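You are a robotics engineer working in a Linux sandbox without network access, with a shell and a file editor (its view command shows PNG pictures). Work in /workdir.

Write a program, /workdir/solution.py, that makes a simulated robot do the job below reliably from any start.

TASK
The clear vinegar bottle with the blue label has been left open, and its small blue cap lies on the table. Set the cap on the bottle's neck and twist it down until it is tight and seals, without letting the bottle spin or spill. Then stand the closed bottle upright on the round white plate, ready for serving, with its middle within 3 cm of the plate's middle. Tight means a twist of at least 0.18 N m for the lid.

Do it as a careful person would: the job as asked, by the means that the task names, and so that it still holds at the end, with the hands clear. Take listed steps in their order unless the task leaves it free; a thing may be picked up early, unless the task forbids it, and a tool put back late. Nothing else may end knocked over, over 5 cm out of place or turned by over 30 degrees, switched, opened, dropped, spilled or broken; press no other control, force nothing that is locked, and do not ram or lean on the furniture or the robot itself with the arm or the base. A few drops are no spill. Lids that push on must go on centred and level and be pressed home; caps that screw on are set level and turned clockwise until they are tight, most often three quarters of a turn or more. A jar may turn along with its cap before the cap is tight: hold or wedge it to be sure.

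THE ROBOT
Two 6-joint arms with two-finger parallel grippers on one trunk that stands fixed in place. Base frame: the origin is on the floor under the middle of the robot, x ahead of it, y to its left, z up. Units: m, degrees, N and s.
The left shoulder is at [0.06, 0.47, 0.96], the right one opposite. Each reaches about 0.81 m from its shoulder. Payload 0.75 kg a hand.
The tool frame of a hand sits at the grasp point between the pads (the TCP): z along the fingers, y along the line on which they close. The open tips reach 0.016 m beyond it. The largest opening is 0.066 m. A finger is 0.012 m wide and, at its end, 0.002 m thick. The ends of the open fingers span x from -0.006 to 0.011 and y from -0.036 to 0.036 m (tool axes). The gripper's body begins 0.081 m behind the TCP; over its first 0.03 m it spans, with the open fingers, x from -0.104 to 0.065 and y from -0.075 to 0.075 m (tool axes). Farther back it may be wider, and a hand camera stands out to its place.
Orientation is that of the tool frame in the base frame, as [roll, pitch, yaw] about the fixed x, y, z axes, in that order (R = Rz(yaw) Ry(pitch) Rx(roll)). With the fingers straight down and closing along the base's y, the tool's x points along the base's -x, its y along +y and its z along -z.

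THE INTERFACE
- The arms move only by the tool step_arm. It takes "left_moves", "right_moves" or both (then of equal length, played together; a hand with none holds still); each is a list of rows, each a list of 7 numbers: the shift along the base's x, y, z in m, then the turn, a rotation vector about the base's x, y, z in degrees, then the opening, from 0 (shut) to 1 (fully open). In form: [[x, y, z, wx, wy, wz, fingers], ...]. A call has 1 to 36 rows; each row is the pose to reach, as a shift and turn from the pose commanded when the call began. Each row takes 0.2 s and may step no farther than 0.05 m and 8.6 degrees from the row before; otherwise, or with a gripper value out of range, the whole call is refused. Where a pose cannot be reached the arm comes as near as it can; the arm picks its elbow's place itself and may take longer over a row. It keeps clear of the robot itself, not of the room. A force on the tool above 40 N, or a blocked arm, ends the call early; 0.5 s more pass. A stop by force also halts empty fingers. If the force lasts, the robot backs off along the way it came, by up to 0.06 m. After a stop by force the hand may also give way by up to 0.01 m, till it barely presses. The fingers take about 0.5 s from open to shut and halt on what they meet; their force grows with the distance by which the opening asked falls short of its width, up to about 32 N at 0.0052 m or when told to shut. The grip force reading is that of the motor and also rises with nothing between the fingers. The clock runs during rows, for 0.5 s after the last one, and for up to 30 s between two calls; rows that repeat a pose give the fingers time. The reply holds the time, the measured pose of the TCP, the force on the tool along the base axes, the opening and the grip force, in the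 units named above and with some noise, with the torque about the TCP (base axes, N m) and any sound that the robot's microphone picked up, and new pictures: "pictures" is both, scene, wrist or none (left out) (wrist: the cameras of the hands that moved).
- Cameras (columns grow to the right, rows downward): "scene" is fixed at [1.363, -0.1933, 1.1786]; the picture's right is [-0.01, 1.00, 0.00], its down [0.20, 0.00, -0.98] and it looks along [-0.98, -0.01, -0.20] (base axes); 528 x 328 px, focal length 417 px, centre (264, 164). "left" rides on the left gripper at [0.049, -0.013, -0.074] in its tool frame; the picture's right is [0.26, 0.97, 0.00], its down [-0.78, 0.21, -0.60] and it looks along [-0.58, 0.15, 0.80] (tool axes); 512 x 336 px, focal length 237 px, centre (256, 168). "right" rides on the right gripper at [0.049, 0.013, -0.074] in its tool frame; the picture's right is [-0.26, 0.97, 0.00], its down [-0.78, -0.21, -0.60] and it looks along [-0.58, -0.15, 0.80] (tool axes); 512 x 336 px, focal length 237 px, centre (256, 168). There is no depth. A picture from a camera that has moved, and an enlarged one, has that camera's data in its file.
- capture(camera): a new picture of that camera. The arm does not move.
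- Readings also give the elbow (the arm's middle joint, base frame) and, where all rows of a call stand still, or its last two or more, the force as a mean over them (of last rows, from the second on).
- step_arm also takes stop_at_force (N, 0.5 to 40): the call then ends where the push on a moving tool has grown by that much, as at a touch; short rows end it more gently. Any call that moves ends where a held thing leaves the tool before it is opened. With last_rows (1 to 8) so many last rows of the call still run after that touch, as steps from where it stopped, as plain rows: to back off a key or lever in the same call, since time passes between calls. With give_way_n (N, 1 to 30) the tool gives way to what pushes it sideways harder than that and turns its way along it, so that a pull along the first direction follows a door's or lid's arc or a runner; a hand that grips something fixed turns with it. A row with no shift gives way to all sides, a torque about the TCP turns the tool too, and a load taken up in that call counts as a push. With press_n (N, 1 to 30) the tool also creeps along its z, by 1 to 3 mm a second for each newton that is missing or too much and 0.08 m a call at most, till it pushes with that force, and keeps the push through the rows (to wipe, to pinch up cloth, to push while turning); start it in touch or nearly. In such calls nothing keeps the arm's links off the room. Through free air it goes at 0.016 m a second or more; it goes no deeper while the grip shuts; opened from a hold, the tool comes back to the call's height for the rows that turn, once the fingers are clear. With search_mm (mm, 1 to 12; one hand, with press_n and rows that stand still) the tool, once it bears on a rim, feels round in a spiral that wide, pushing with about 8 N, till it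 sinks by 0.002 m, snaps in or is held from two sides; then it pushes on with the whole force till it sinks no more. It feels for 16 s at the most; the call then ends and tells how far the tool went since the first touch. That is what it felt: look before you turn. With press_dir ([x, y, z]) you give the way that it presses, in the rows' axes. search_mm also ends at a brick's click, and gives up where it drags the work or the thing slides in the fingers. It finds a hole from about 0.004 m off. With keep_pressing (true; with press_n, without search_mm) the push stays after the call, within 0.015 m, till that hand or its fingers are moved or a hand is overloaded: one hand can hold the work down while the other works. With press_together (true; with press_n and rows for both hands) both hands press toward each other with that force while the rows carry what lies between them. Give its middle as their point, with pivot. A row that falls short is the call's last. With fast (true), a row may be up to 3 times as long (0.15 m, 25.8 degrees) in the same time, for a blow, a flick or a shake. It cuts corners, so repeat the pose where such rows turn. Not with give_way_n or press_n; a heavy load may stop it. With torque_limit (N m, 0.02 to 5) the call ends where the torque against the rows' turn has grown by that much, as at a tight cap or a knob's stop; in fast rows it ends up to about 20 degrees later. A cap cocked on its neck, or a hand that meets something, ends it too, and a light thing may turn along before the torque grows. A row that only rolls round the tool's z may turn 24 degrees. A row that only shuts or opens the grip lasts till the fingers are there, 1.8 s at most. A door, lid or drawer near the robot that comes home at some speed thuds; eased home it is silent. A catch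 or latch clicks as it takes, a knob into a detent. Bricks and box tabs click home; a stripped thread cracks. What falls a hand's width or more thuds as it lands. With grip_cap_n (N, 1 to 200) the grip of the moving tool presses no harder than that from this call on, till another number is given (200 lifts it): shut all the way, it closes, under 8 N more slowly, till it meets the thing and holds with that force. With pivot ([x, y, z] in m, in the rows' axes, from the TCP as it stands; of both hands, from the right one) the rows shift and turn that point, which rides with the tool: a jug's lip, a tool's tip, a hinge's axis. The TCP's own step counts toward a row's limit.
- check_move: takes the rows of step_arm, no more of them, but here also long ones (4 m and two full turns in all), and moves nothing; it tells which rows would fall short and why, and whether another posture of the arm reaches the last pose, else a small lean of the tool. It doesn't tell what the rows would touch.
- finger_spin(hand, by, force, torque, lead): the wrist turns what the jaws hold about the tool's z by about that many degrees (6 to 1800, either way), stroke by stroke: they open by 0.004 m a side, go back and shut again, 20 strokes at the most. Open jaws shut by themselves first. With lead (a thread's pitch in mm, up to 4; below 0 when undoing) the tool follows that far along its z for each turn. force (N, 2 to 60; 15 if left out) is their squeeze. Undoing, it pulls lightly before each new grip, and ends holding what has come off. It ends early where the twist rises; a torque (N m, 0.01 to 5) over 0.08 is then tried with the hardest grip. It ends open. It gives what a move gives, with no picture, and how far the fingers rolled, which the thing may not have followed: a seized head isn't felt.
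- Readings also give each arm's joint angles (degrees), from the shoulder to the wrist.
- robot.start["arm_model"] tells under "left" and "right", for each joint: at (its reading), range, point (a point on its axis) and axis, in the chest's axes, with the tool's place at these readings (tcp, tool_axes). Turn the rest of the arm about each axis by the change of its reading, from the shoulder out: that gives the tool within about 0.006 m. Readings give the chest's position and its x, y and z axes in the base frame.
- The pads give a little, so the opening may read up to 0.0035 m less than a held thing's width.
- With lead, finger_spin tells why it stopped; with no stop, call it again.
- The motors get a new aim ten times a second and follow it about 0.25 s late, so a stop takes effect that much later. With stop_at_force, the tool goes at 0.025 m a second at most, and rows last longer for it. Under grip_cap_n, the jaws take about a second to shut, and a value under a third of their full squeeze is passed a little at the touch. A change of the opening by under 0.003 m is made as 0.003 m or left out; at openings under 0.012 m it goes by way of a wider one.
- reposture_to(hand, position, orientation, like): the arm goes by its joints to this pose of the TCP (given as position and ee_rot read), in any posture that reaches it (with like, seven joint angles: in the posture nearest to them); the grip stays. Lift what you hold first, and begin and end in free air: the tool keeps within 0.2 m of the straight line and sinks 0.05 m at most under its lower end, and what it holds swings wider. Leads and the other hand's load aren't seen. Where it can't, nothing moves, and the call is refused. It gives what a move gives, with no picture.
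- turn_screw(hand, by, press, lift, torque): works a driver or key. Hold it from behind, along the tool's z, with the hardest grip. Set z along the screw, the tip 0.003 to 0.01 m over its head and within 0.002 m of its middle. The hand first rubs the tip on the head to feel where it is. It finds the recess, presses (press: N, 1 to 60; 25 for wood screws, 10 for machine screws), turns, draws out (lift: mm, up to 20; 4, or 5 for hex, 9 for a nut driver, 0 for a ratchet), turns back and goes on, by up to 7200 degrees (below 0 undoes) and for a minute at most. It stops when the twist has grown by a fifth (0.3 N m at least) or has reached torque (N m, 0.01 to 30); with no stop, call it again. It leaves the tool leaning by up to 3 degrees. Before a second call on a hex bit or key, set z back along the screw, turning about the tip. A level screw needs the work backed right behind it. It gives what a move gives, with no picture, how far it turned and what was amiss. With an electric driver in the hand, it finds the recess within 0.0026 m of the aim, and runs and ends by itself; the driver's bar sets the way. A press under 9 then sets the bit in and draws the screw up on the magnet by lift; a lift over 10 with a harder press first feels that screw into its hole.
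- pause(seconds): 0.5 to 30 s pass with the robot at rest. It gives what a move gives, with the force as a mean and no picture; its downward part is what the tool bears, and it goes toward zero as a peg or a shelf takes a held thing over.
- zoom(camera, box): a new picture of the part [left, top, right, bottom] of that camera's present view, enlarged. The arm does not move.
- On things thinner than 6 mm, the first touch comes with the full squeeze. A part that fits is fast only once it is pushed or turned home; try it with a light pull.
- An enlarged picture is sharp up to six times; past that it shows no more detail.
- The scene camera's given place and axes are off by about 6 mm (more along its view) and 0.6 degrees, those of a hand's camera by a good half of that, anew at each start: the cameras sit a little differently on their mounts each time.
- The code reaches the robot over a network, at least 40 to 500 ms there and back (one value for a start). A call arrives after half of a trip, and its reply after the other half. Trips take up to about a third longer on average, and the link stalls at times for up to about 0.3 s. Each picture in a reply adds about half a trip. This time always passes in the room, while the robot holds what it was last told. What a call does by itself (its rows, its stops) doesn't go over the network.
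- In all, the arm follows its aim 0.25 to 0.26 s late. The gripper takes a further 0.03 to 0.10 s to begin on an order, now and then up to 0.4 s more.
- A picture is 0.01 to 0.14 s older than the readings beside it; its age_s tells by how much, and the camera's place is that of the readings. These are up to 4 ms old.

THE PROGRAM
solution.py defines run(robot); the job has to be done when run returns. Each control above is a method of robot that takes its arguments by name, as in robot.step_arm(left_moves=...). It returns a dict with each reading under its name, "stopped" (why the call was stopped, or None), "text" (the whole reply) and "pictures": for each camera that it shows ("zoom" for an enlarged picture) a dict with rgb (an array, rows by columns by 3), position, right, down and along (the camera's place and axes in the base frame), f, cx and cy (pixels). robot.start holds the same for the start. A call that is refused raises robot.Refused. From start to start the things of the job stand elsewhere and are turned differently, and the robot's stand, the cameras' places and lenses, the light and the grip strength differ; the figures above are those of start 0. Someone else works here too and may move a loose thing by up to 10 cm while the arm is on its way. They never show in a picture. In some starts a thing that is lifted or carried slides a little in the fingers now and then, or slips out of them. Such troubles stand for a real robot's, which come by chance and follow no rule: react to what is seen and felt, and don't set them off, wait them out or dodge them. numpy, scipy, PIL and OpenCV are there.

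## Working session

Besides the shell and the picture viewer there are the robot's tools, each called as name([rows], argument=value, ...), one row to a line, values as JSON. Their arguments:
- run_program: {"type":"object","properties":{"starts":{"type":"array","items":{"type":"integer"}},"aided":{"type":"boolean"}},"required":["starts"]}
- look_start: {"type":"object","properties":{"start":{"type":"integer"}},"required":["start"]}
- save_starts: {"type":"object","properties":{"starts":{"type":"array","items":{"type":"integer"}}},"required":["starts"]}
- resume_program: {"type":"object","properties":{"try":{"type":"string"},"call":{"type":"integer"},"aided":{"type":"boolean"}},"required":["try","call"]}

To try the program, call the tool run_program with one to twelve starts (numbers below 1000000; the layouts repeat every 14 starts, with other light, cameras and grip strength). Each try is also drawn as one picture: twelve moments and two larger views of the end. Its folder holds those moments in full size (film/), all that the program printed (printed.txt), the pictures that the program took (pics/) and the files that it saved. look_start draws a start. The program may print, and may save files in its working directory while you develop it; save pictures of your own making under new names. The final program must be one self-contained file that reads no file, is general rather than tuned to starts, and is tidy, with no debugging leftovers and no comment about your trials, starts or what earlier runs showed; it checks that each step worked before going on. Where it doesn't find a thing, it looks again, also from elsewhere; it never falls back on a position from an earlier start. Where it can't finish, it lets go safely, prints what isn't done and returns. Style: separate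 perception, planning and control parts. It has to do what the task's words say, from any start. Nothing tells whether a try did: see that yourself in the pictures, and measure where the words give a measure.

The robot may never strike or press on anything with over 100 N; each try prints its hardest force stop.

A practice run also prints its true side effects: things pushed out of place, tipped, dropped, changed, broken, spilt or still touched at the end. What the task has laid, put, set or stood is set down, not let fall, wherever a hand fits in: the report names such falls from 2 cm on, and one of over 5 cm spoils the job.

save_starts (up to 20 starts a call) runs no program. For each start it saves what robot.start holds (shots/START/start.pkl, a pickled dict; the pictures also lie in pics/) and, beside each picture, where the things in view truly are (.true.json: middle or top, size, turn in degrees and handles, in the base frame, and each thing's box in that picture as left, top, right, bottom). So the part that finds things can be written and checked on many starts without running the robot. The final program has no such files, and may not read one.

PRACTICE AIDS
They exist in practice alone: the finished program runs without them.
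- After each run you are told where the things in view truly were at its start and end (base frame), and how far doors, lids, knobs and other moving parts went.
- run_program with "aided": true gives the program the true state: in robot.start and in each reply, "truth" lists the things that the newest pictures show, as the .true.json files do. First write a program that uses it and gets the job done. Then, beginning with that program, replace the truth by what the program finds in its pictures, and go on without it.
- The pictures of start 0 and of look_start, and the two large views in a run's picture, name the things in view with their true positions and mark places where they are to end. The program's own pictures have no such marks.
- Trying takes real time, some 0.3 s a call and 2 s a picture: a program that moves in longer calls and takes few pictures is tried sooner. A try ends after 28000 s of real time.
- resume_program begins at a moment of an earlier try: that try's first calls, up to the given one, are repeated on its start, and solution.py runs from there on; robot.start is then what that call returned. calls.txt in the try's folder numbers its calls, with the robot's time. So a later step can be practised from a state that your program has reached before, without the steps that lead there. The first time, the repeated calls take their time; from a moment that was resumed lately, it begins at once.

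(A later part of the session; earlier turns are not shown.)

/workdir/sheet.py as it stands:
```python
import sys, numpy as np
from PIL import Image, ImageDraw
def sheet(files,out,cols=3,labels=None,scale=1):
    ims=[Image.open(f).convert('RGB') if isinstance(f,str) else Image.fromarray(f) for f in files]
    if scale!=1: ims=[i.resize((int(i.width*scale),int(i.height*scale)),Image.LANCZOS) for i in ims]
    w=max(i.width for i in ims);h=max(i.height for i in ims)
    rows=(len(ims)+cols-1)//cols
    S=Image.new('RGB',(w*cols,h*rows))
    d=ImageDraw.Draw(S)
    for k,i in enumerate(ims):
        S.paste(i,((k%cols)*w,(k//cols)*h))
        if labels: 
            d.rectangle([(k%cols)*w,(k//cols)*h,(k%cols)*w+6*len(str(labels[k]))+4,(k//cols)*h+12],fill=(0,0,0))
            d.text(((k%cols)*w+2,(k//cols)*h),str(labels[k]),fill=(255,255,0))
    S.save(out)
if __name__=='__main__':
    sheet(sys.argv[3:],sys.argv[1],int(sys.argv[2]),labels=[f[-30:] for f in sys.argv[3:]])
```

View /workdir/view/a.png

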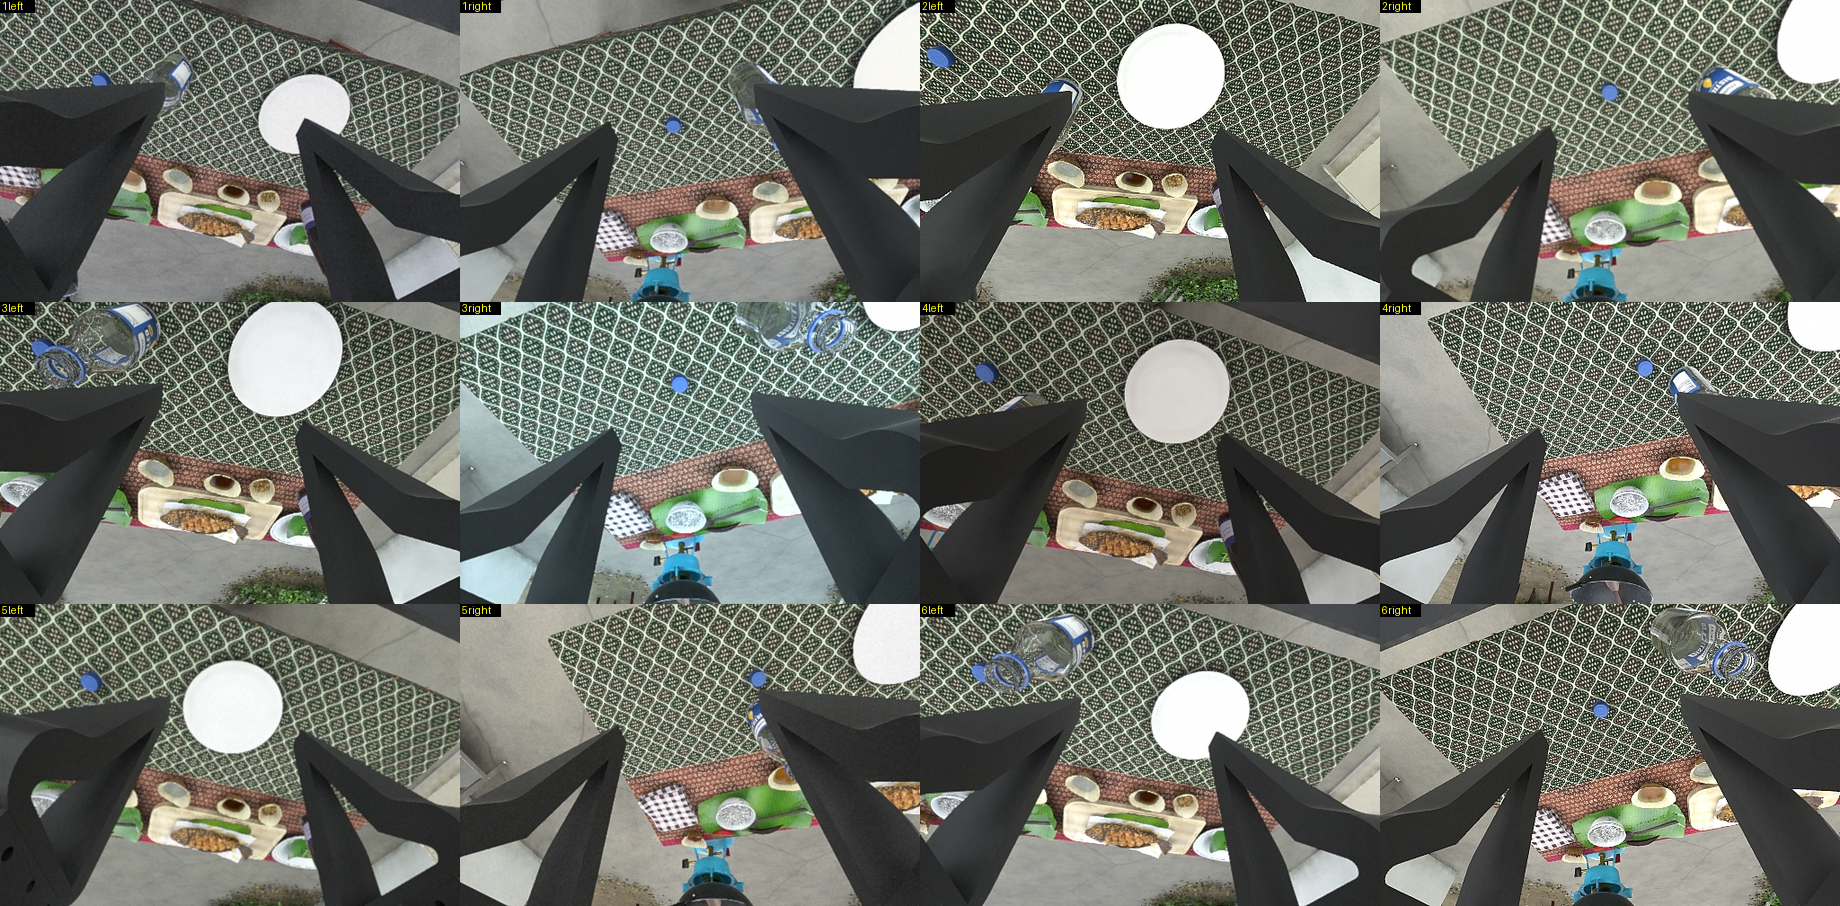

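View /workdir/view/b.png

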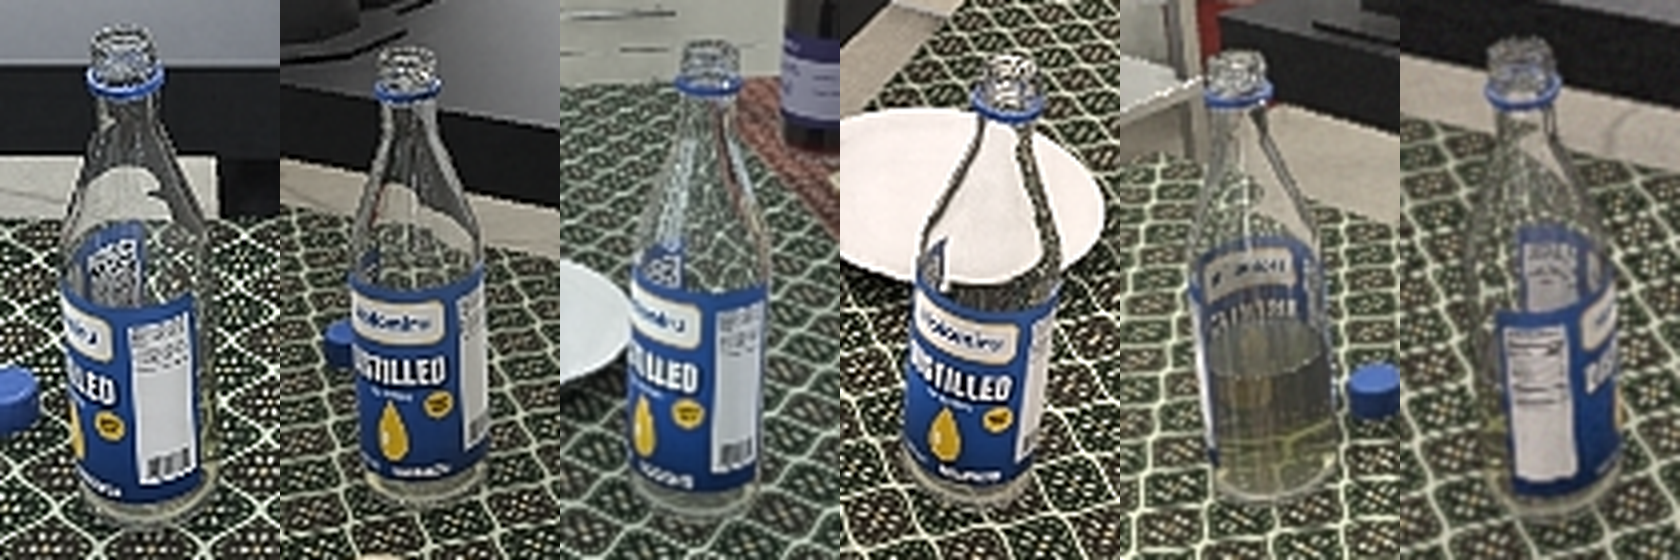

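```bash
cd /workdir; cat > kin.py <<'E'
import numpy as np, pickle
from scipy.spatial.transform import Rotation as Rot
class Kin:
    def __init__(s, m):
        s.at=np.array(m['at']); s.rng=np.array(m['range']); s.pt=np.array(m['point'])+[0,0,0.96]; s.ax=np.array(m['axis'])
        s.tcp=np.array(m['tcp'])+[0,0,0.96]; s.R=np.array(m['tool_axes']).T
    def fk(s,q):
        p=s.tcp.copy(); R=s.R.copy()
        for j in range(6,-1,-1):
            if not s.ax[j].any(): continue
            r=Rot.from_rotvec(s.ax[j]/np.linalg.norm(s.ax[j])*np.radians(q[j]-s.at[j])).as_matrix()
            p=s.pt[j]+r@(p-s.pt[j]); R=r@R
        return p,R
if __name__=='__main__':
    s=pickle.load(open('shots/0/start.pkl','rb')); s1=pickle.load(open('shots/5/start.pkl','rb'))
    for h in ('left','right'):
        k=Kin(s['arm_model'][h]); p,R=k.fk(s1[h+'_joint angles']); print(p,s1[h+'_position'],Rot.from_matrix(R).as_euler('xyz',degrees=True),s1[h+'_ee_rot'], s1[h+'_joint angles'])
        print(k.fk([0,0,0,90,0,0,0]))
E
python3 kin.py
cat > solution.py <<'E'
import numpy as np, pickle
from scipy.spatial.transform import Rotation as Rot
def pose(r,h): return np.array(r[h+'_position']), Rot.from_euler('xyz',r[h+'_ee_rot'],degrees=True)
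def aim(yaw,pitch,roll=0):
    # fingers point along azimuth yaw, pitch below level; roll 0: tool x down/back
    return Rot.from_euler('ZY',[yaw,90+pitch],degrees=True)*Rot.from_euler('z',roll,degrees=True)
def run(robot):
    r=robot.start; log=[]
    def go(h,p,R,g=1,pics=None,n=None):
        nonlocal r
        p0,R0=pose(r,h); d=np.array(p)-p0; w=np.degrees((R*R0.inv()).as_rotvec())
        n=n or max(2,int(np.ceil(max(np.linalg.norm(d)/0.03,np.linalg.norm(w)/8))))
        rows=[list(d*k/n)+list(w*k/n)+[g] for k in range(1,n+1)]
        rows+=[rows[-1]]*2
        kw={} if pics is None else dict(pictures=pics)
        r=robot.step_arm(**{h+'_moves':rows},**kw)
        p1,R1=pose(r,h)
        print(h,'err',np.round((p1-p)*1000,1),np.round(np.degrees((R1*R.inv()).as_rotvec()),2),r[h+'_joint angles'],r[h+'_contact_force'],r['stopped'])
        log.append({k:v for k,v in r.items() if k!='pictures'})
    def zoom(c,X,half):
        p=r['pictures'][c]; d=np.array(X)-p['position']
        u=p['cx']+p['f']*(d@p['right'])/(d@p['along']); v=p['cy']+p['f']*(d@p['down'])/(d@p['along'])
        z=robot.zoom(camera=c,box=[int(u-half),int(v-half),int(u+half),int(v+half)])
        print(z['text']); print({k:(v if k!='rgb' else v.shape) for k,v in z['pictures']['zoom'].items()}, list(z))
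    print(r['truth'])
    T={t['name']:t for t in r['truth']}
    b=np.array(T['vinegar bottle']['centre']); c=np.array(T['lid']['centre'])
    zoom('scene',[b[0],b[1],0.96],25)
    zoom('scene',b,70)
    zoom('scene',c,20)
    go('right',[c[0],c[1]-0.05,1.0],aim(0,90),pics='wrist'); print(r['text'])
    go('right',[c[0],c[1]-0.05,1.0],aim(0,90),pics='wrist')
    go('right',[c[0],c[1]-0.05,0.9],aim(0,90),pics='wrist')
    go('right',[c[0],c[1],0.82],aim(0,90),pics='wrist')
    go('right',[c[0],c[1],0.82],aim(0,90),pics='wrist')
    zoom('right',c,60)
    go('right',[c[0],c[1]-0.05,1.1],aim(0,90),pics='wrist')
    go('right',[b[0],b[1],1.05],aim(0,90),pics='wrist')
    go('right',[b[0],b[1],1.02],aim(0,90),pics='wrist')
    zoom('right',[b[0],b[1],0.97],70)
    go('right',[0.3,-0.3,1.1],aim(0,90),pics='wrist')
    d=b[:2]-[0.06,0.47]; yaw=np.degrees(np.arctan2(d[1],d[0])); u=np.append(d/np.linalg.norm(d),0)
    n=np.array([b[0],b[1],0.945])
    go('left',n-0.15*u+[0,0,0.1],aim(yaw,45),pics='wrist')
    go('left',n-0.12*u,aim(yaw,0),pics='both')
    go('left',n-0.06*u,aim(yaw,0),pics='wrist')
    go('left',n-0.12*u,aim(yaw,0,90),pics='wrist')
    go('left',n-0.12*u,aim(yaw,0,165),pics='both')
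    go('left',n-0.06*u,aim(yaw,0,165),pics='wrist')
    pickle.dump(log,open('log.pkl','wb'))
E
python3 -c "
from solution import *
print(aim(0,90).as_matrix().round(2), aim(0,0).as_matrix().round(2))"
```

```text
[0.29004638 0.02069894 1.08687362] [0.2903, 0.0204, 1.0869] [179.10655017  -0.41118421 179.95369446] [179.2, -0.4, 179.9] [62.9, 41.8, 0.0, 19.8, 0.0, 119.4, 62.8]
(array([0.61924357, 0.47005452, 1.260096  ]), array([[ 6.47338856e-04, -3.29180798e-05,  9.99964424e-01],
       [-6.27988105e-04,  9.99951710e-01,  1.17724020e-04],
       [-1.00001976e+00, -6.83545583e-04,  7.18937692e-04]]))
[ 0.33911332 -0.30555904  1.13971829] [0.3392, -0.306, 1.1396] [-179.7451902    -0.38884018 -179.94158165] [-179.7, -0.4, -180.0] [30.5, -4.6, 0.0, 80.0, 0.0, 105.1, 30.4]
(array([ 0.61928473, -0.46994805,  1.26009972]), array([[ 7.49303349e-04, -7.28298443e-06,  9.99958226e-01],
       [ 8.33087612e-04,  1.00001739e+00, -4.34761890e-05],
       [-1.00004408e+00,  7.75262472e-04,  6.96055145e-04]]))
[[-1.  0.  0.]
 [ 0.  1.  0.]
 [-0.  0. -1.]] [[ 0.  0.  1.]
 [ 0.  1.  0.]
 [-1.  0.  0.]]
```

run_program(starts=[3], aided=true)

```text
start 3: the program ran to its end; ended at 33 s after 20 calls; force stops 0; side effects: none; picture: runs/002_start3/film.png
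truly, at the start (base frame, m): vinegar bottle middle [0.317, -0.046, 0.866], turned 156.0 degrees; side plate middle [0.318, 0.205, 0.76], turned 99.0 degrees; lid middle [0.39, -0.2, 0.759], turned -90.0 degrees
truly, at the end (base frame, m): vinegar bottle middle [0.317, -0.046, 0.866], turned 156.0 degrees; side plate middle [0.318, 0.205, 0.76], turned 99.0 degrees; lid middle [0.39, -0.2, 0.759], turned -90.0 degrees; water cup middle [0.618, -0.003, 0.774], turned -122.0 degrees; tamarind cup middle [0.633, 0.162, 0.772], turned -104.0 degrees; palm syrup cup middle [0.662, -0.146, 0.77], turned -110.0 degrees
allow a turn about the tool's z of: [140.0, -200.0]
chest position: [-0.0001, 0.0, 0.9599]
chest axes: [[1.0, 0.0, 0.0], [0.0, 1.0, 0.0], [0.0, 0.0, 1.0]]
right err [-0.4 -1.6  0.2] [-0.  -0.1 -0.1] [33.6, 7.8, 0.0, 91.8, 0.0, 80.4, 33.6] [-3.0, -3.0, 2.7] None
right err [0.3 1.  0.2] [-0.  -0.2 -0.1] [33.8, 13.9, 0.0, 103.2, -0.1, 62.7, 33.9] [1.6, 0.5, 6.7] None
right err [-3.1 -2.1 -2.2] [-0.4  0.6  0.3] [39.3, 26.7, 0.0, 101.1, 0.1, 52.9, 38.9] [-9.4, -7.8, 3.9] None
right err [-0.2  0.7 -0.5] [-0.   0.2  0.3] [39.3, 26.8, 0.0, 100.5, 0.1, 52.9, 38.9] [-8.4, -6.5, 2.3] None
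2.80 times; it has an f, cx and cy of its own
{'position': array([ 0.3415, -0.1877,  0.8931]), 'right': array([ 0.2516,  0.9679, -0.0024]), 'down': array([ 0.7783, -0.2008,  0.5948]), 'along': array([ 0.5752, -0.1515, -0.8039]), 'f': 662.9, 'cx': 253.2, 'cy': 361.2, 'age_s': 0.037, 'rgb': (336, 512, 3)} ['stopped', 'text', '2.80 times; it has an f, cx and cy of its own', 'truth', 'pictures']
right err [  6.4   5.8 -13.9] [-0.9   1.2  -0.19] [33.9, 10.5, 0.0, 71.5, 0.0, 99.6, 34.1] [-0.3, 0.0, -6.9] None
right err [ 0.6 -5.7 12.6] [ 1.   -1.4  -0.39] [58.7, 27.9, 0.0, 49.6, -0.7, 101.0, 58.9] [-11.5, -20.8, -11.5] None
right err [-0.3 -0.2  5.9] [ 0.3 -0.7 -0.2] [59.0, 28.4, 0.0, 55.9, -0.5, 95.2, 59.1] [0.6, -4.3, 5.4] None
2.40 times; it has an f, cx and cy of its own
{'position': array([ 0.2672, -0.0341,  1.0987]), 'right': array([0.26  , 0.9656, 0.0067]), 'down': array([ 0.7672, -0.2108,  0.6058]), 'along': array([ 0.5863, -0.1523, -0.7956]), 'f': 568.2, 'cx': 253.6, 'cy': 328.8, 'age_s': 0.026, 'rgb': (336, 512, 3)} ['stopped', 'text', '2.40 times; it has an f, cx and cy of its own', 'truth', 'pictures']
right err [ 1.1  5.8 -8.3] [-0.5  1.1  0.5] [35.9, -10.6, 0.0, 95.7, 0.3, 96.1, 35.4] [7.1, 6.4, 1.2] None
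left err [-1.  -1.8 -4.1] [ 0.73  1.23 -1.35] [62.8, -11.1, 0.0, 116.7, 3.9, 30.7, -4.4] [5.7, -11.6, 2.2] None
left err [-10.9  18.5  77. ] [27.95 14.08 -0.85] [63.3, -11.4, 0.0, 129.2, 15.9, 3.6, -16.1] [1.7, -1.1, 4.2] None
left err [-36.4  71.1  76.6] [27.21 13.77 -0.46] [63.3, -11.1, 0.0, 129.5, 17.0, 2.2, -17.0] [2.6, 0.4, 6.2] None
left err [-0.6  1.  -1.3] [ 0.85  0.53 -0.78] [63.0, 17.9, 0.0, 141.2, -1.4, -68.2, -89.5] [-1.7, 1.3, 7.6] None
left err [-0.4  0.7 -1.7] [ 0.56  0.26 -0.66] [63.0, 18.3, 0.0, 141.2, -1.4, -68.9, -164.6] [-3.0, 6.7, 4.4] None
left err [-0.3  0.1 -1.1] [ 0.16  0.08 -0.2 ] [63.4, 24.0, 0.0, 128.1, -0.4, -62.0, -164.9] [-3.5, 9.7, 4.0] None
```

```bash
cd /workdir; ls runs/002_start3 runs/002_start3/pics | head -80 | tr '\n' ' '; cat runs/002_start3/calls.txt | cut -c1-150; head -60 runs/002_start3/printed.txt | cut -c1-300
```

```text
runs/002_start3: calls.txt film film.png log.pkl pics printed.txt solution.py  runs/002_start3/pics: 000_left.json 000_left.png 000_right.json 000_right.png 000_scene.json 000_scene.png 001_zoom.json 001_zoom.png 002_zoom.json 002_zoom.png 003_zoom.json 003_zoom.png 004_right.json 004_right.png 005_right.json 005_right.png 006_right.json 006_right.png 008_right.json 008_right.png 009_right.json 009_right.png 010_zoom.json 010_zoom.png 011_right.json 011_right.png 013_right.json 013_right.png 014_right.json 014_right.png 015_zoom.json 015_zoom.png 016_right.json 016_right.png 018_left.json 018_left.png 019_left.json 019_left.png 019_scene.json 019_scene.png 020_left.json 020_left.png 021_left.json 021_left.png 022_left.json 022_left.png 022_scene.json 022_scene.png 023_left.json 023_left.png 1 0.1 s zoom
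2 0.2 s zoom
3 0.4 s zoom
4 2.5 s step_arm
5 4.0 s step_arm
6 5.8 s step_arm
7 7.7 s step_arm
8 9.2 s step_arm
9 9.3 s zoom
10 12.4 s step_arm
11 15.1 s step_arm
12 16.6 s step_arm
13 16.7 s zoom
14 19.6 s step_arm
15 22.7 s step_arm
16 23.7 s step_arm
17 24.8 s step_arm
18 28.2 s step_arm
19 31.3 s step_arm
20 33.0 s step_arm
[{'name': 'vinegar bottle', 'centre': [0.317, -0.046, 0.866], 'size': [0.066, 0.066, 0.233], 'yaw': 156.0, 'tilt': 0, 'foot_top_z': [0.75, 0.983]}, {'name': 'side plate', 'centre': [0.318, 0.205, 0.76], 'size': [0.2, 0.197, 0.02], 'yaw': 99.0, 'tilt': 0, 'foot_top_z': [0.75, 0.77]}, {'name': 'lid', 
6.56 times; it has an f, cx and cy of its own
{'position': array([0.6616, 0.6551, 1.3157]), 'right': array([-0.8206,  0.5715,  0.    ]), 'down': array([ 0.2484,  0.3568, -0.9006]), 'along': array([-0.5147, -0.739 , -0.4347]), 'f': 2419.3, 'cx': 605.1, 'cy': 209.9, 'age_s': 0.048, 'rgb': (328, 528, 3)} ['stopped', 'text', '6.56 times; it has an 
2.34 times; it has an f, cx and cy of its own
{'position': array([0.6616, 0.6551, 1.3157]), 'right': array([-0.8206,  0.5715,  0.    ]), 'down': array([ 0.2484,  0.3568, -0.9006]), 'along': array([-0.5147, -0.739 , -0.4347]), 'f': 864.1, 'cx': 378.8, 'cy': 98.4, 'age_s': 0.051, 'rgb': (328, 528, 3)} ['stopped', 'text', '2.34 times; it has an f,
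8.20 times; it has an f, cx and cy of its own
{'position': array([0.6616, 0.6551, 1.3157]), 'right': array([-0.8206,  0.5715,  0.    ]), 'down': array([ 0.2484,  0.3568, -0.9006]), 'along': array([-0.5147, -0.739 , -0.4347]), 'f': 3024.2, 'cx': 1059.4, 'cy': -213.2, 'age_s': 0.043, 'rgb': (328, 528, 3)} ['stopped', 'text', '8.20 times; it has a
right err [-1.7 -1.   4.6] [ 0.6 -0.3  0. ] [33.6, 7.1, 0.0, 91.7, 0.3, 80.7, 33.5] [-0.2, 1.7, 5.8] None
clock: 2.5
left_position: [0.2758, 0.0906, 1.0889]
left_ee_rot: [179.3, -0.4, 180.0]
left_contact_force: [-2.6, 3.8, -3.5]
left_mean force: [-2.79, 3.65, -3.45]
left_torque: [-0.23, -0.16, 0.0]
left_finger_gap: 0.066
left_grip_force: 0.1
left_joint angles: [60.4, 17.1, 0.0, 61.4, 0.0, 102.2, 60.3]
left_elbow: [0.1319, 0.3438, 1.2291]
right_position: [0.3883, -0.251, 1.0046]
right_ee_rot: [179.4, 0.3, 180.0]
right_contact_force: [-0.2, 1.7, 5.8]
right_mean force: [0.62, 1.34, 5.88]
right_torque: [-0.29, 0.26, 0.0]
right_finger_gap: 0.066
right_grip_force: 0.0
right_joint angles: [33.6, 7.1, 0.0, 91.7, 0.3, 80.7, 33.5]
right_elbow: [0.1401, -0.4169, 1.2501]
right joints allow a turn about the tool's z of: [140.0, -200.0]
chest position: [-0.0001, 0.0, 0.9599]
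chest axes: [[1.0, 0.0, 0.0], [0.0, 1.0, 0.0], [0.0, 0.0, 1.0]]
right err [-0.4 -1.6  0.2] [-0.  -0.1 -0.1] [33.6, 7.8, 0.0, 91.8, 0.0, 80.4, 33.6] [-3.0, -3.0, 2.7] None
right err [0.3 1.  0.2] [-0.  -0.2 -0.1] [33.8, 13.9, 0.0, 103.2, -0.1, 62.7, 33.9] [1.6, 0.5, 6.7] None
right err [-3.1 -2.1 -2.2] [-0.4  0.6  0.3] [39.3, 26.7, 0.0, 101.1, 0.1, 52.9, 38.9] [-9.4, -7.8, 3.9] None
right err [-0.2  0.7 -0.5] [-0.   0.2  0.3] [39.3, 26.8, 0.0, 100.5, 0.1, 52.9, 38.9] [-8.4, -6.5, 2.3] None
2.80 times; it has an f, cx and cy of its own
{'position': array([ 0.3415, -0.1877,  0.8931]), 'right': array([ 0.2516,  0.9679, -0.0024]), 'down': array([ 0.7783, -0.2008,  0.5948]), 'along': array([ 0.5752, -0.1515, -0.8039]), 'f': 662.9, 'cx': 253.2, 'cy': 361.2, 'age_s': 0.037, 'rgb': (336, 512, 3)} ['stopped', 'text', '2.80 times; it has a
right err [  6.4   5.8 -13.9] [-0.9   1.2  -0.19] [33.9, 10.5, 0.0, 71.5, 0.0, 99.6, 34.1] [-0.3, 0.0, -6.9] None
right err [ 0.6 -5.7 12.6] [ 1.   -1.4  -0.39] [58.7, 27.9, 0.0, 49.6, -0.7, 101.0, 58.9] [-11.5, -20.8, -11.5] None
right err [-0.3 -0.2  5.9] [ 0.3 -0.7 -0.2] [59.0, 28.4, 0.0, 55.9, -0.5, 95.2, 59.1] [0.6, -4.3, 5.4] None
2.40 times; it has an f, cx and cy of its own
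{'position': array([ 0.2672, -0.0341,  1.0987]), 'right': array([0.26  , 0.9656, 0.0067]), 'down': array([ 0.7672, -0.2108,  0.6058]), 'along': array([ 0.5863, -0.1523, -0.7956]), 'f': 568.2, 'cx': 253.6, 'cy': 328.8, 'age_s': 0.026, 'rgb': (336, 512, 3)} ['stopped', 'text', '2.40 times; it has an f
right err [ 1.1  5.8 -8.3] [-0.5  1.1  0.5] [35.9, -10.6, 0.0, 95.7, 0.3, 96.1, 35.4] [7.1, 6.4, 1.2] None
left err [-1.  -1.8 -4.1] [ 0.73  1.23 -1.35] [62.8, -11.1, 0.0, 116.7, 3.9, 30.7, -4.4] [5.7, -11.6, 2.2] None
left err [-10.9  18.5  77. ] [27.95 14.08 -0.85] [63.3, -11.4, 0.0, 129.2, 15.9, 3.6, -16.1] [1.7, -1.1, 4.2] None
left err [-36.4  71.1  76.6] [27.21 13.77 -0.46] [63.3, -11.1, 0.0, 129.5, 17.0, 2.2, -17.0] [2.6, 0.4, 6.2] None
left err [-0.6  1.  -1.3] [ 0.85  0.53 -0.78] [63.0, 17.9, 0.0, 141.2, -1.4, -68.2, -89.5] [-1.7, 1.3, 7.6] None
left err [-0.4  0.7 -1.7] [ 0.56  0.26 -0.66] [63.0, 18.3, 0.0, 141.2, -1.4, -68.9, -164.6] [-3.0, 6.7, 4.4] None
left err [-0.3  0.1 -1.1] [ 0.16  0.08 -0.2 ] [63.4, 24.0, 0.0, 128.1, -0.4, -62.0, -164.9] [-3.5, 9.7, 4.0] None
```

View /workdir/runs/002_start3/film.png

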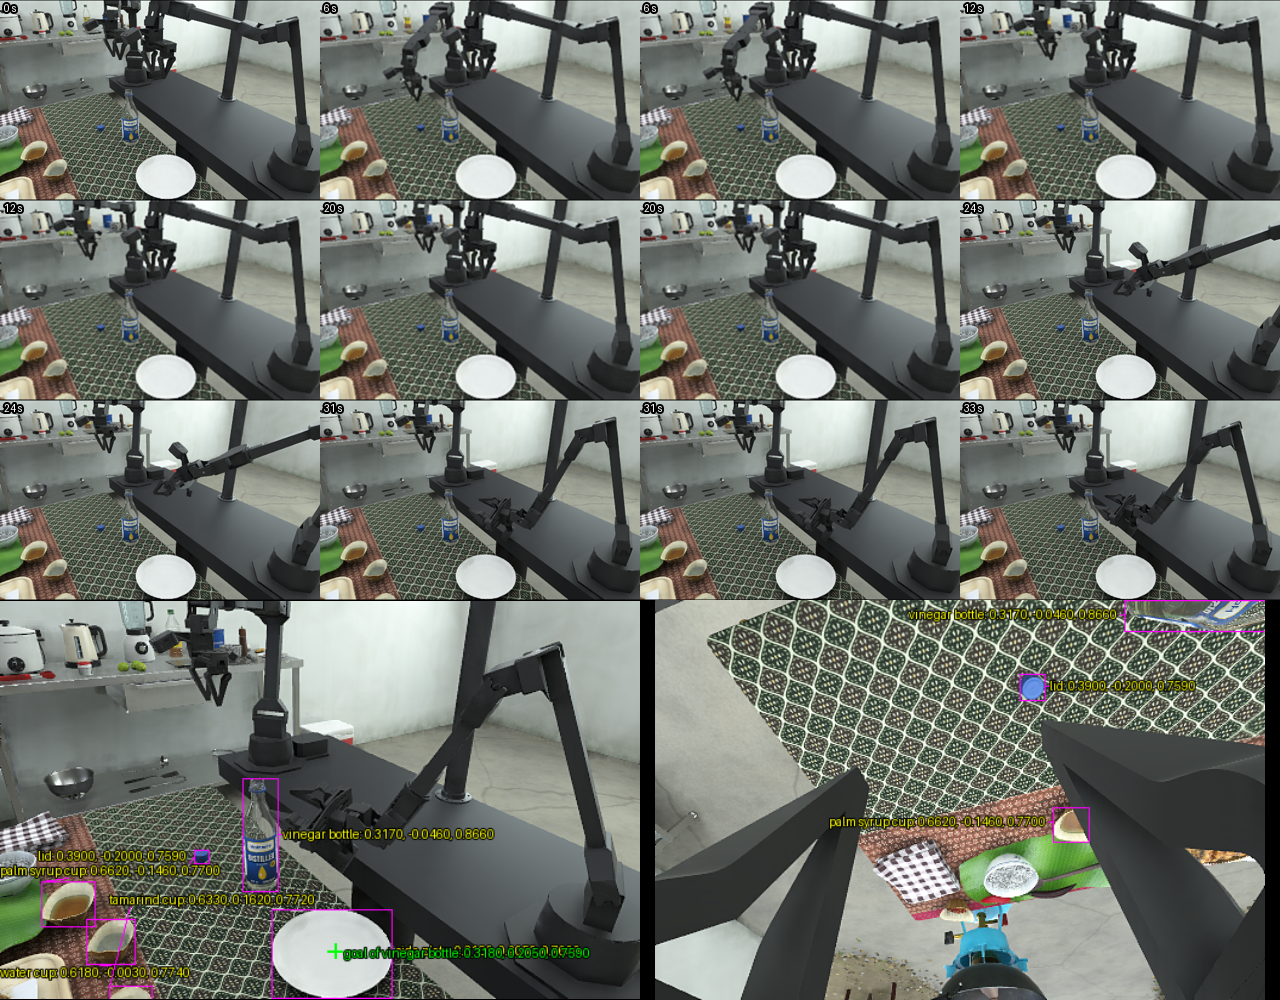

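```bash
cd /workdir; P=runs/002_start3/pics; python3 sheet.py view/a.png 3 $P/001_zoom.png $P/002_zoom.png $P/003_zoom.png $P/009_right.png $P/010_zoom.png $P/013_right.png $P/014_right.png $P/015_zoom.png $P/019_left.png $P/021_left.png $P/022_left.png $P/023_left.png
```

```text
(no output)
```

View /workdir/view/a.png

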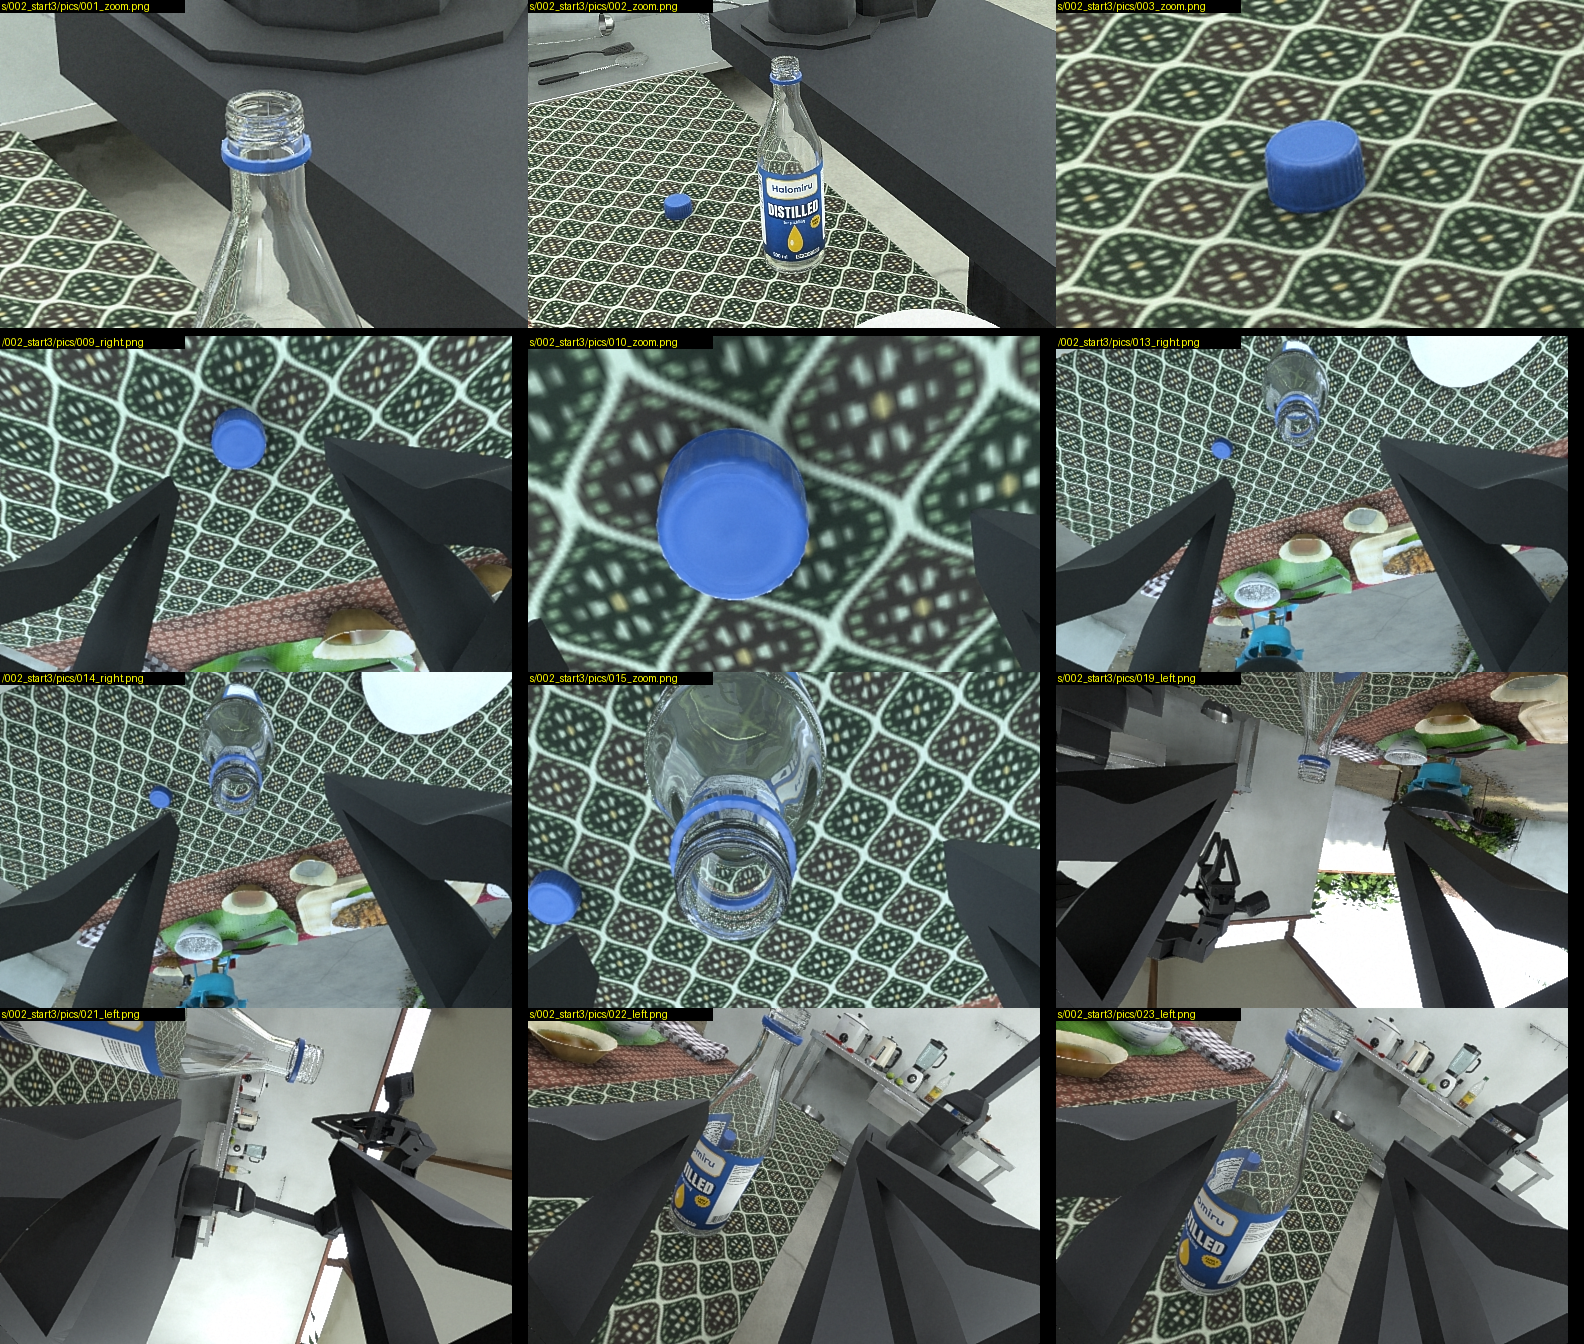

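```bash
cd /workdir; cat > dev.py <<'E'
import json, numpy as np, cv2
from PIL import Image
from scipy.spatial.transform import Rotation as Rot
def load(p):
    p=p.replace('.png','')
    d=json.load(open(p+'.json')); d={k:(np.array(v) if isinstance(v,list) else v) for k,v in d.items()}
    d['rgb']=np.array(Image.open(p+'.png').convert('RGB')); return d
def proj(p,X):
    d=np.asarray(X,float)-p['position']
    z=d@p['along']
    return np.stack([p['cx']+p['f']*(d@p['right'])/z,p['cy']+p['f']*(d@p['down'])/z],-1)
def ortho(p,x0=0.15,x1=0.7,y0=-0.6,y1=0.5,res=0.001,z=0.75):
    xs,ys=np.meshgrid(np.arange(x0,x1,res),np.arange(y0,y1,res),indexing='ij')
    uv=proj(p,np.stack([xs,ys,np.full_like(xs,z)],-1)).astype(np.float32)-0.5
    return cv2.remap(p['rgb'],uv[...,0],uv[...,1],cv2.INTER_LINEAR)
E
python3 -c "
from dev import *
from sheet import sheet
P='runs/002_start3/pics/'
sheet([ortho(load(P+n),y0=-0.5,y1=0.3) for n in ('000_scene','002_zoom','000_right','000_left')],'view/a.png',2)
"
```

```text
(no output)
```

View /workdir/view/a.png

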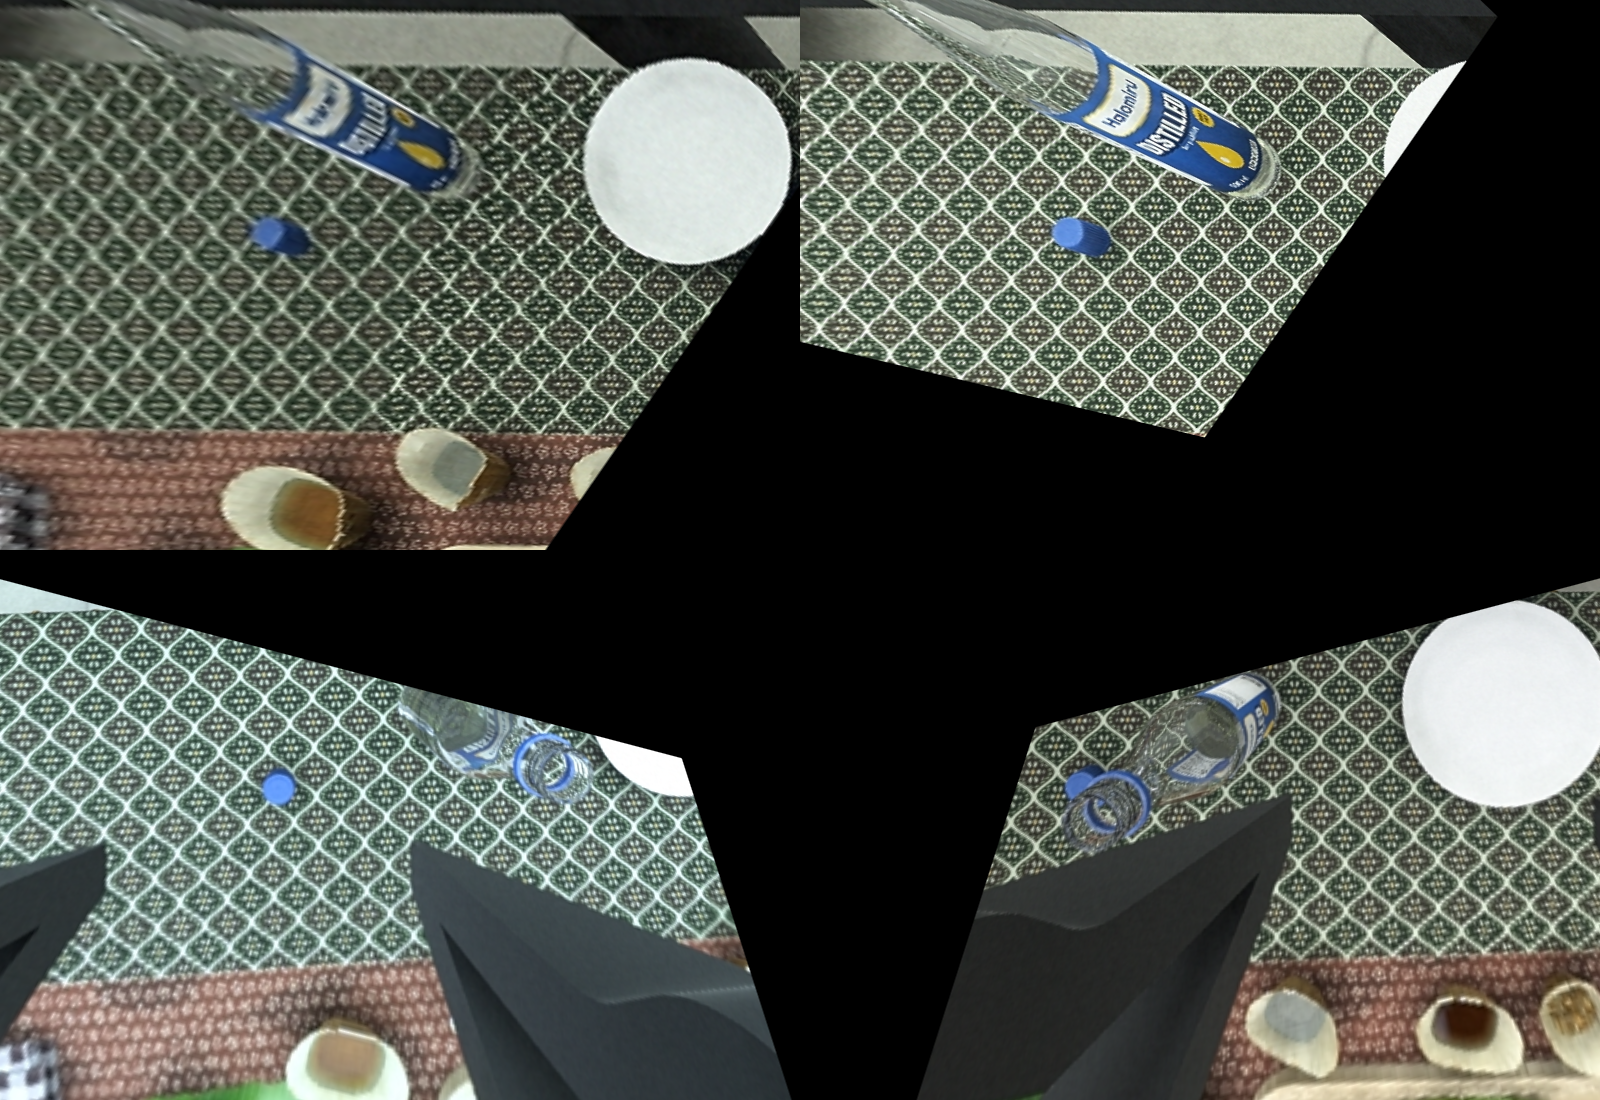

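```bash
cd /workdir; cat > lat0.py <<'E'
from dev import *
from scipy import optimize, ndimage
import pickle
# measure period + phase from the scene pictures
out=[]
for i in range(20):
    p=load(f'shots/{i}/pics/000_scene')
    T={t['name']:t for t in json.load(open(f'shots/{i}/pics/000_scene.true.json'))['things']}
    c=T['lid']['centre'] if 'lid' in T else [0.39,-0.2]
    x0,y0=c[0]-0.15,c[1]-0.2
    o=ortho(p,x0,x0+0.32,y0,y0+0.7,0.002).astype(np.float32).mean(2)
    ok=cv2.erode((o>0).astype(np.uint8),np.ones((9,9)))
    l=np.log(o+10); h=(l-cv2.GaussianBlur(l,(0,0),6))*ok; h=np.clip(h,-0.5,0.5)
    xs,ys=np.meshgrid(np.arange(h.shape[0])*0.002-0.15,np.arange(h.shape[1])*0.002-0.2,indexing='ij')
    res=[]
    for k0 in ([18,18],[18,-18]):
        F=lambda k:(h*np.exp(-2j*np.pi*(k[0]*xs+k[1]*ys))).sum()/ok.sum()
        best=max(([k0[0]+a,k0[1]+b] for a in (-1,0,1) for b in (-1,-.5,0,.5,1)),key=lambda k:abs(F(k)))
        r=optimize.minimize(lambda k:-abs(F(k)),best,method='Nelder-Mead',options=dict(xatol=1e-3))
        res+=[*r.x,abs(F(r.x)),np.angle(F(r.x))]
    out.append(res); print(i,np.round(res,2))
print(np.median(out,0),np.mean(out,0))
E
python3 lat0.py
```

```text
0 [ 1.995e+01  1.905e+01  2.000e-02 -1.600e-01  1.965e+01 -1.832e+01
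  1.000e-02  1.700e-01]
1 [ 1.933e+01  2.046e+01  4.000e-02 -1.730e+00  1.954e+01 -1.806e+01
  1.000e-02  2.350e+00]
2 [ 2.030e+01  1.842e+01  1.000e-02  2.500e-01  1.765e+01 -1.771e+01
  1.000e-02 -1.330e+00]
3 [ 20.84  20.89   0.04   0.11  19.47 -21.33   0.04   2.  ]
4 [ 2.168e+01  1.822e+01  1.000e-02  2.000e-02  1.956e+01 -1.796e+01
  1.000e-02 -8.400e-01]
5 [ 1.532e+01  1.903e+01  1.000e-02  5.900e-01  1.894e+01 -1.859e+01
  1.000e-02  1.570e+00]
6 [ 1.954e+01  1.772e+01  1.000e-02 -3.400e-01  1.950e+01 -2.088e+01
  5.000e-02  7.500e-01]
7 [ 1.904e+01  1.943e+01  1.000e-02 -2.680e+00  2.026e+01 -2.145e+01
  3.000e-02 -3.120e+00]
8 [ 2.059e+01  1.768e+01  1.000e-02 -1.390e+00  2.019e+01 -1.791e+01
  1.000e-02 -1.170e+00]
9 [ 1.960e+01  2.096e+01  4.000e-02  1.270e+00  1.952e+01 -1.829e+01
  1.000e-02 -1.140e+00]
10 [ 2.023e+01  1.913e+01  1.000e-02  3.040e+00  1.973e+01 -1.905e+01
  2.000e-02 -1.050e+00]
11 [ 1.777e+01  1.530e+01  1.000e-02 -9.600e-01  2.072e+01 -1.984e+01
  3.000e-02 -1.970e+00]
12 [ 1.852e+01  1.826e+01  2.000e-02  3.400e-01  2.011e+01 -2.068e+01
  3.000e-02 -2.320e+00]
13 [ 1.695e+01  2.035e+01  2.000e-02 -2.110e+00  2.284e+01 -2.010e+01
  1.000e-02 -1.850e+00]
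14 [ 1.919e+01  1.888e+01  1.000e-02  2.500e-01  1.958e+01 -1.890e+01
  1.000e-02  2.310e+00]
15 [ 1.767e+01  1.684e+01  0.000e+00 -2.900e-01  1.969e+01 -1.939e+01
  1.000e-02 -4.400e-01]
16 [ 1.581e+01  1.570e+01  1.000e-02 -2.710e+00  1.995e+01 -2.082e+01
  4.000e-02  1.530e+00]
17 [ 1.861e+01  1.628e+01  1.000e-02  1.860e+00  1.995e+01 -2.144e+01
  3.000e-02 -8.900e-01]
18 [ 19.34  19.75   0.04   1.79  19.16 -19.99   0.04   2.95]
19 [ 1.864e+01  1.779e+01  1.000e-02 -1.850e+00  2.093e+01 -1.890e+01
  1.000e-02 -2.710e+00]
[ 1.92590571e+01  1.86503316e+01  1.19267208e-02 -7.26476697e-02
  1.96692410e+01 -1.92230637e+01  1.45570221e-02 -8.63892297e-01] [ 1.89454582e+01  1.85081577e+01  1.65262956e-02 -2.35073121e-01
  1.98473176e+01 -1.94802916e+01  2.15069077e-02 -2.60060557e-01]
```

```bash
cd /workdir; python3 -c "
from dev import *
from sheet import sheet
P='runs/002_start3/pics/'
a=ortho(load(P+'002_zoom'),0.3,0.5,-0.5,-0.3,0.0004)
b=ortho(load(P+'009_right'),0.3,0.5,-0.3,-0.1,0.0004)
o=ortho(load(P+'002_zoom'),0.22,0.48,-0.5,-0.24,0.001).astype(np.float32).mean(2)
o-=o.mean(); o*=np.outer(np.hanning(o.shape[0]),np.hanning(o.shape[1]))
F=np.abs(np.fft.fftshift(np.fft.fft2(o,(4000,4000))))/o.size*4
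c=F[2000-500:2000+500,2000-500:2000+500]
from scipy import ndimage
m=(c==ndimage.maximum_filter(c,25))&(c>c.max()*0.25)
print(sorted([(round(float(c[i,j]),1),(int(i)-500)/4,(int(j)-500)/4) for i,j in zip(*np.nonzero(m)) if i>=500])[::-1])
f=cv2.resize((c/c.max()*255).astype(np.uint8),(500,500))
sheet([a,b,np.dstack([f]*3)],'view/a.png',3)
"
```

```text
[(12.4, 41.75, 41.75), (11.4, 38.75, -42.75), (10.2, 62.5, 62.5), (9.9, 58.0, -64.0), (8.9, 20.75, 20.75), (8.7, 120.5, -1.5), (8.2, 19.5, -21.25), (7.0, 1.5, 42.25), (5.5, 82.0, 41.25), (5.3, 117.25, -85.75), (5.2, 79.0, -43.0), (3.9, 123.25, 83.25), (3.5, 101.25, 20.0), (3.5, 99.75, -22.25), (3.2, 83.0, 83.5), (3.1, 56.25, -106.25)]
```

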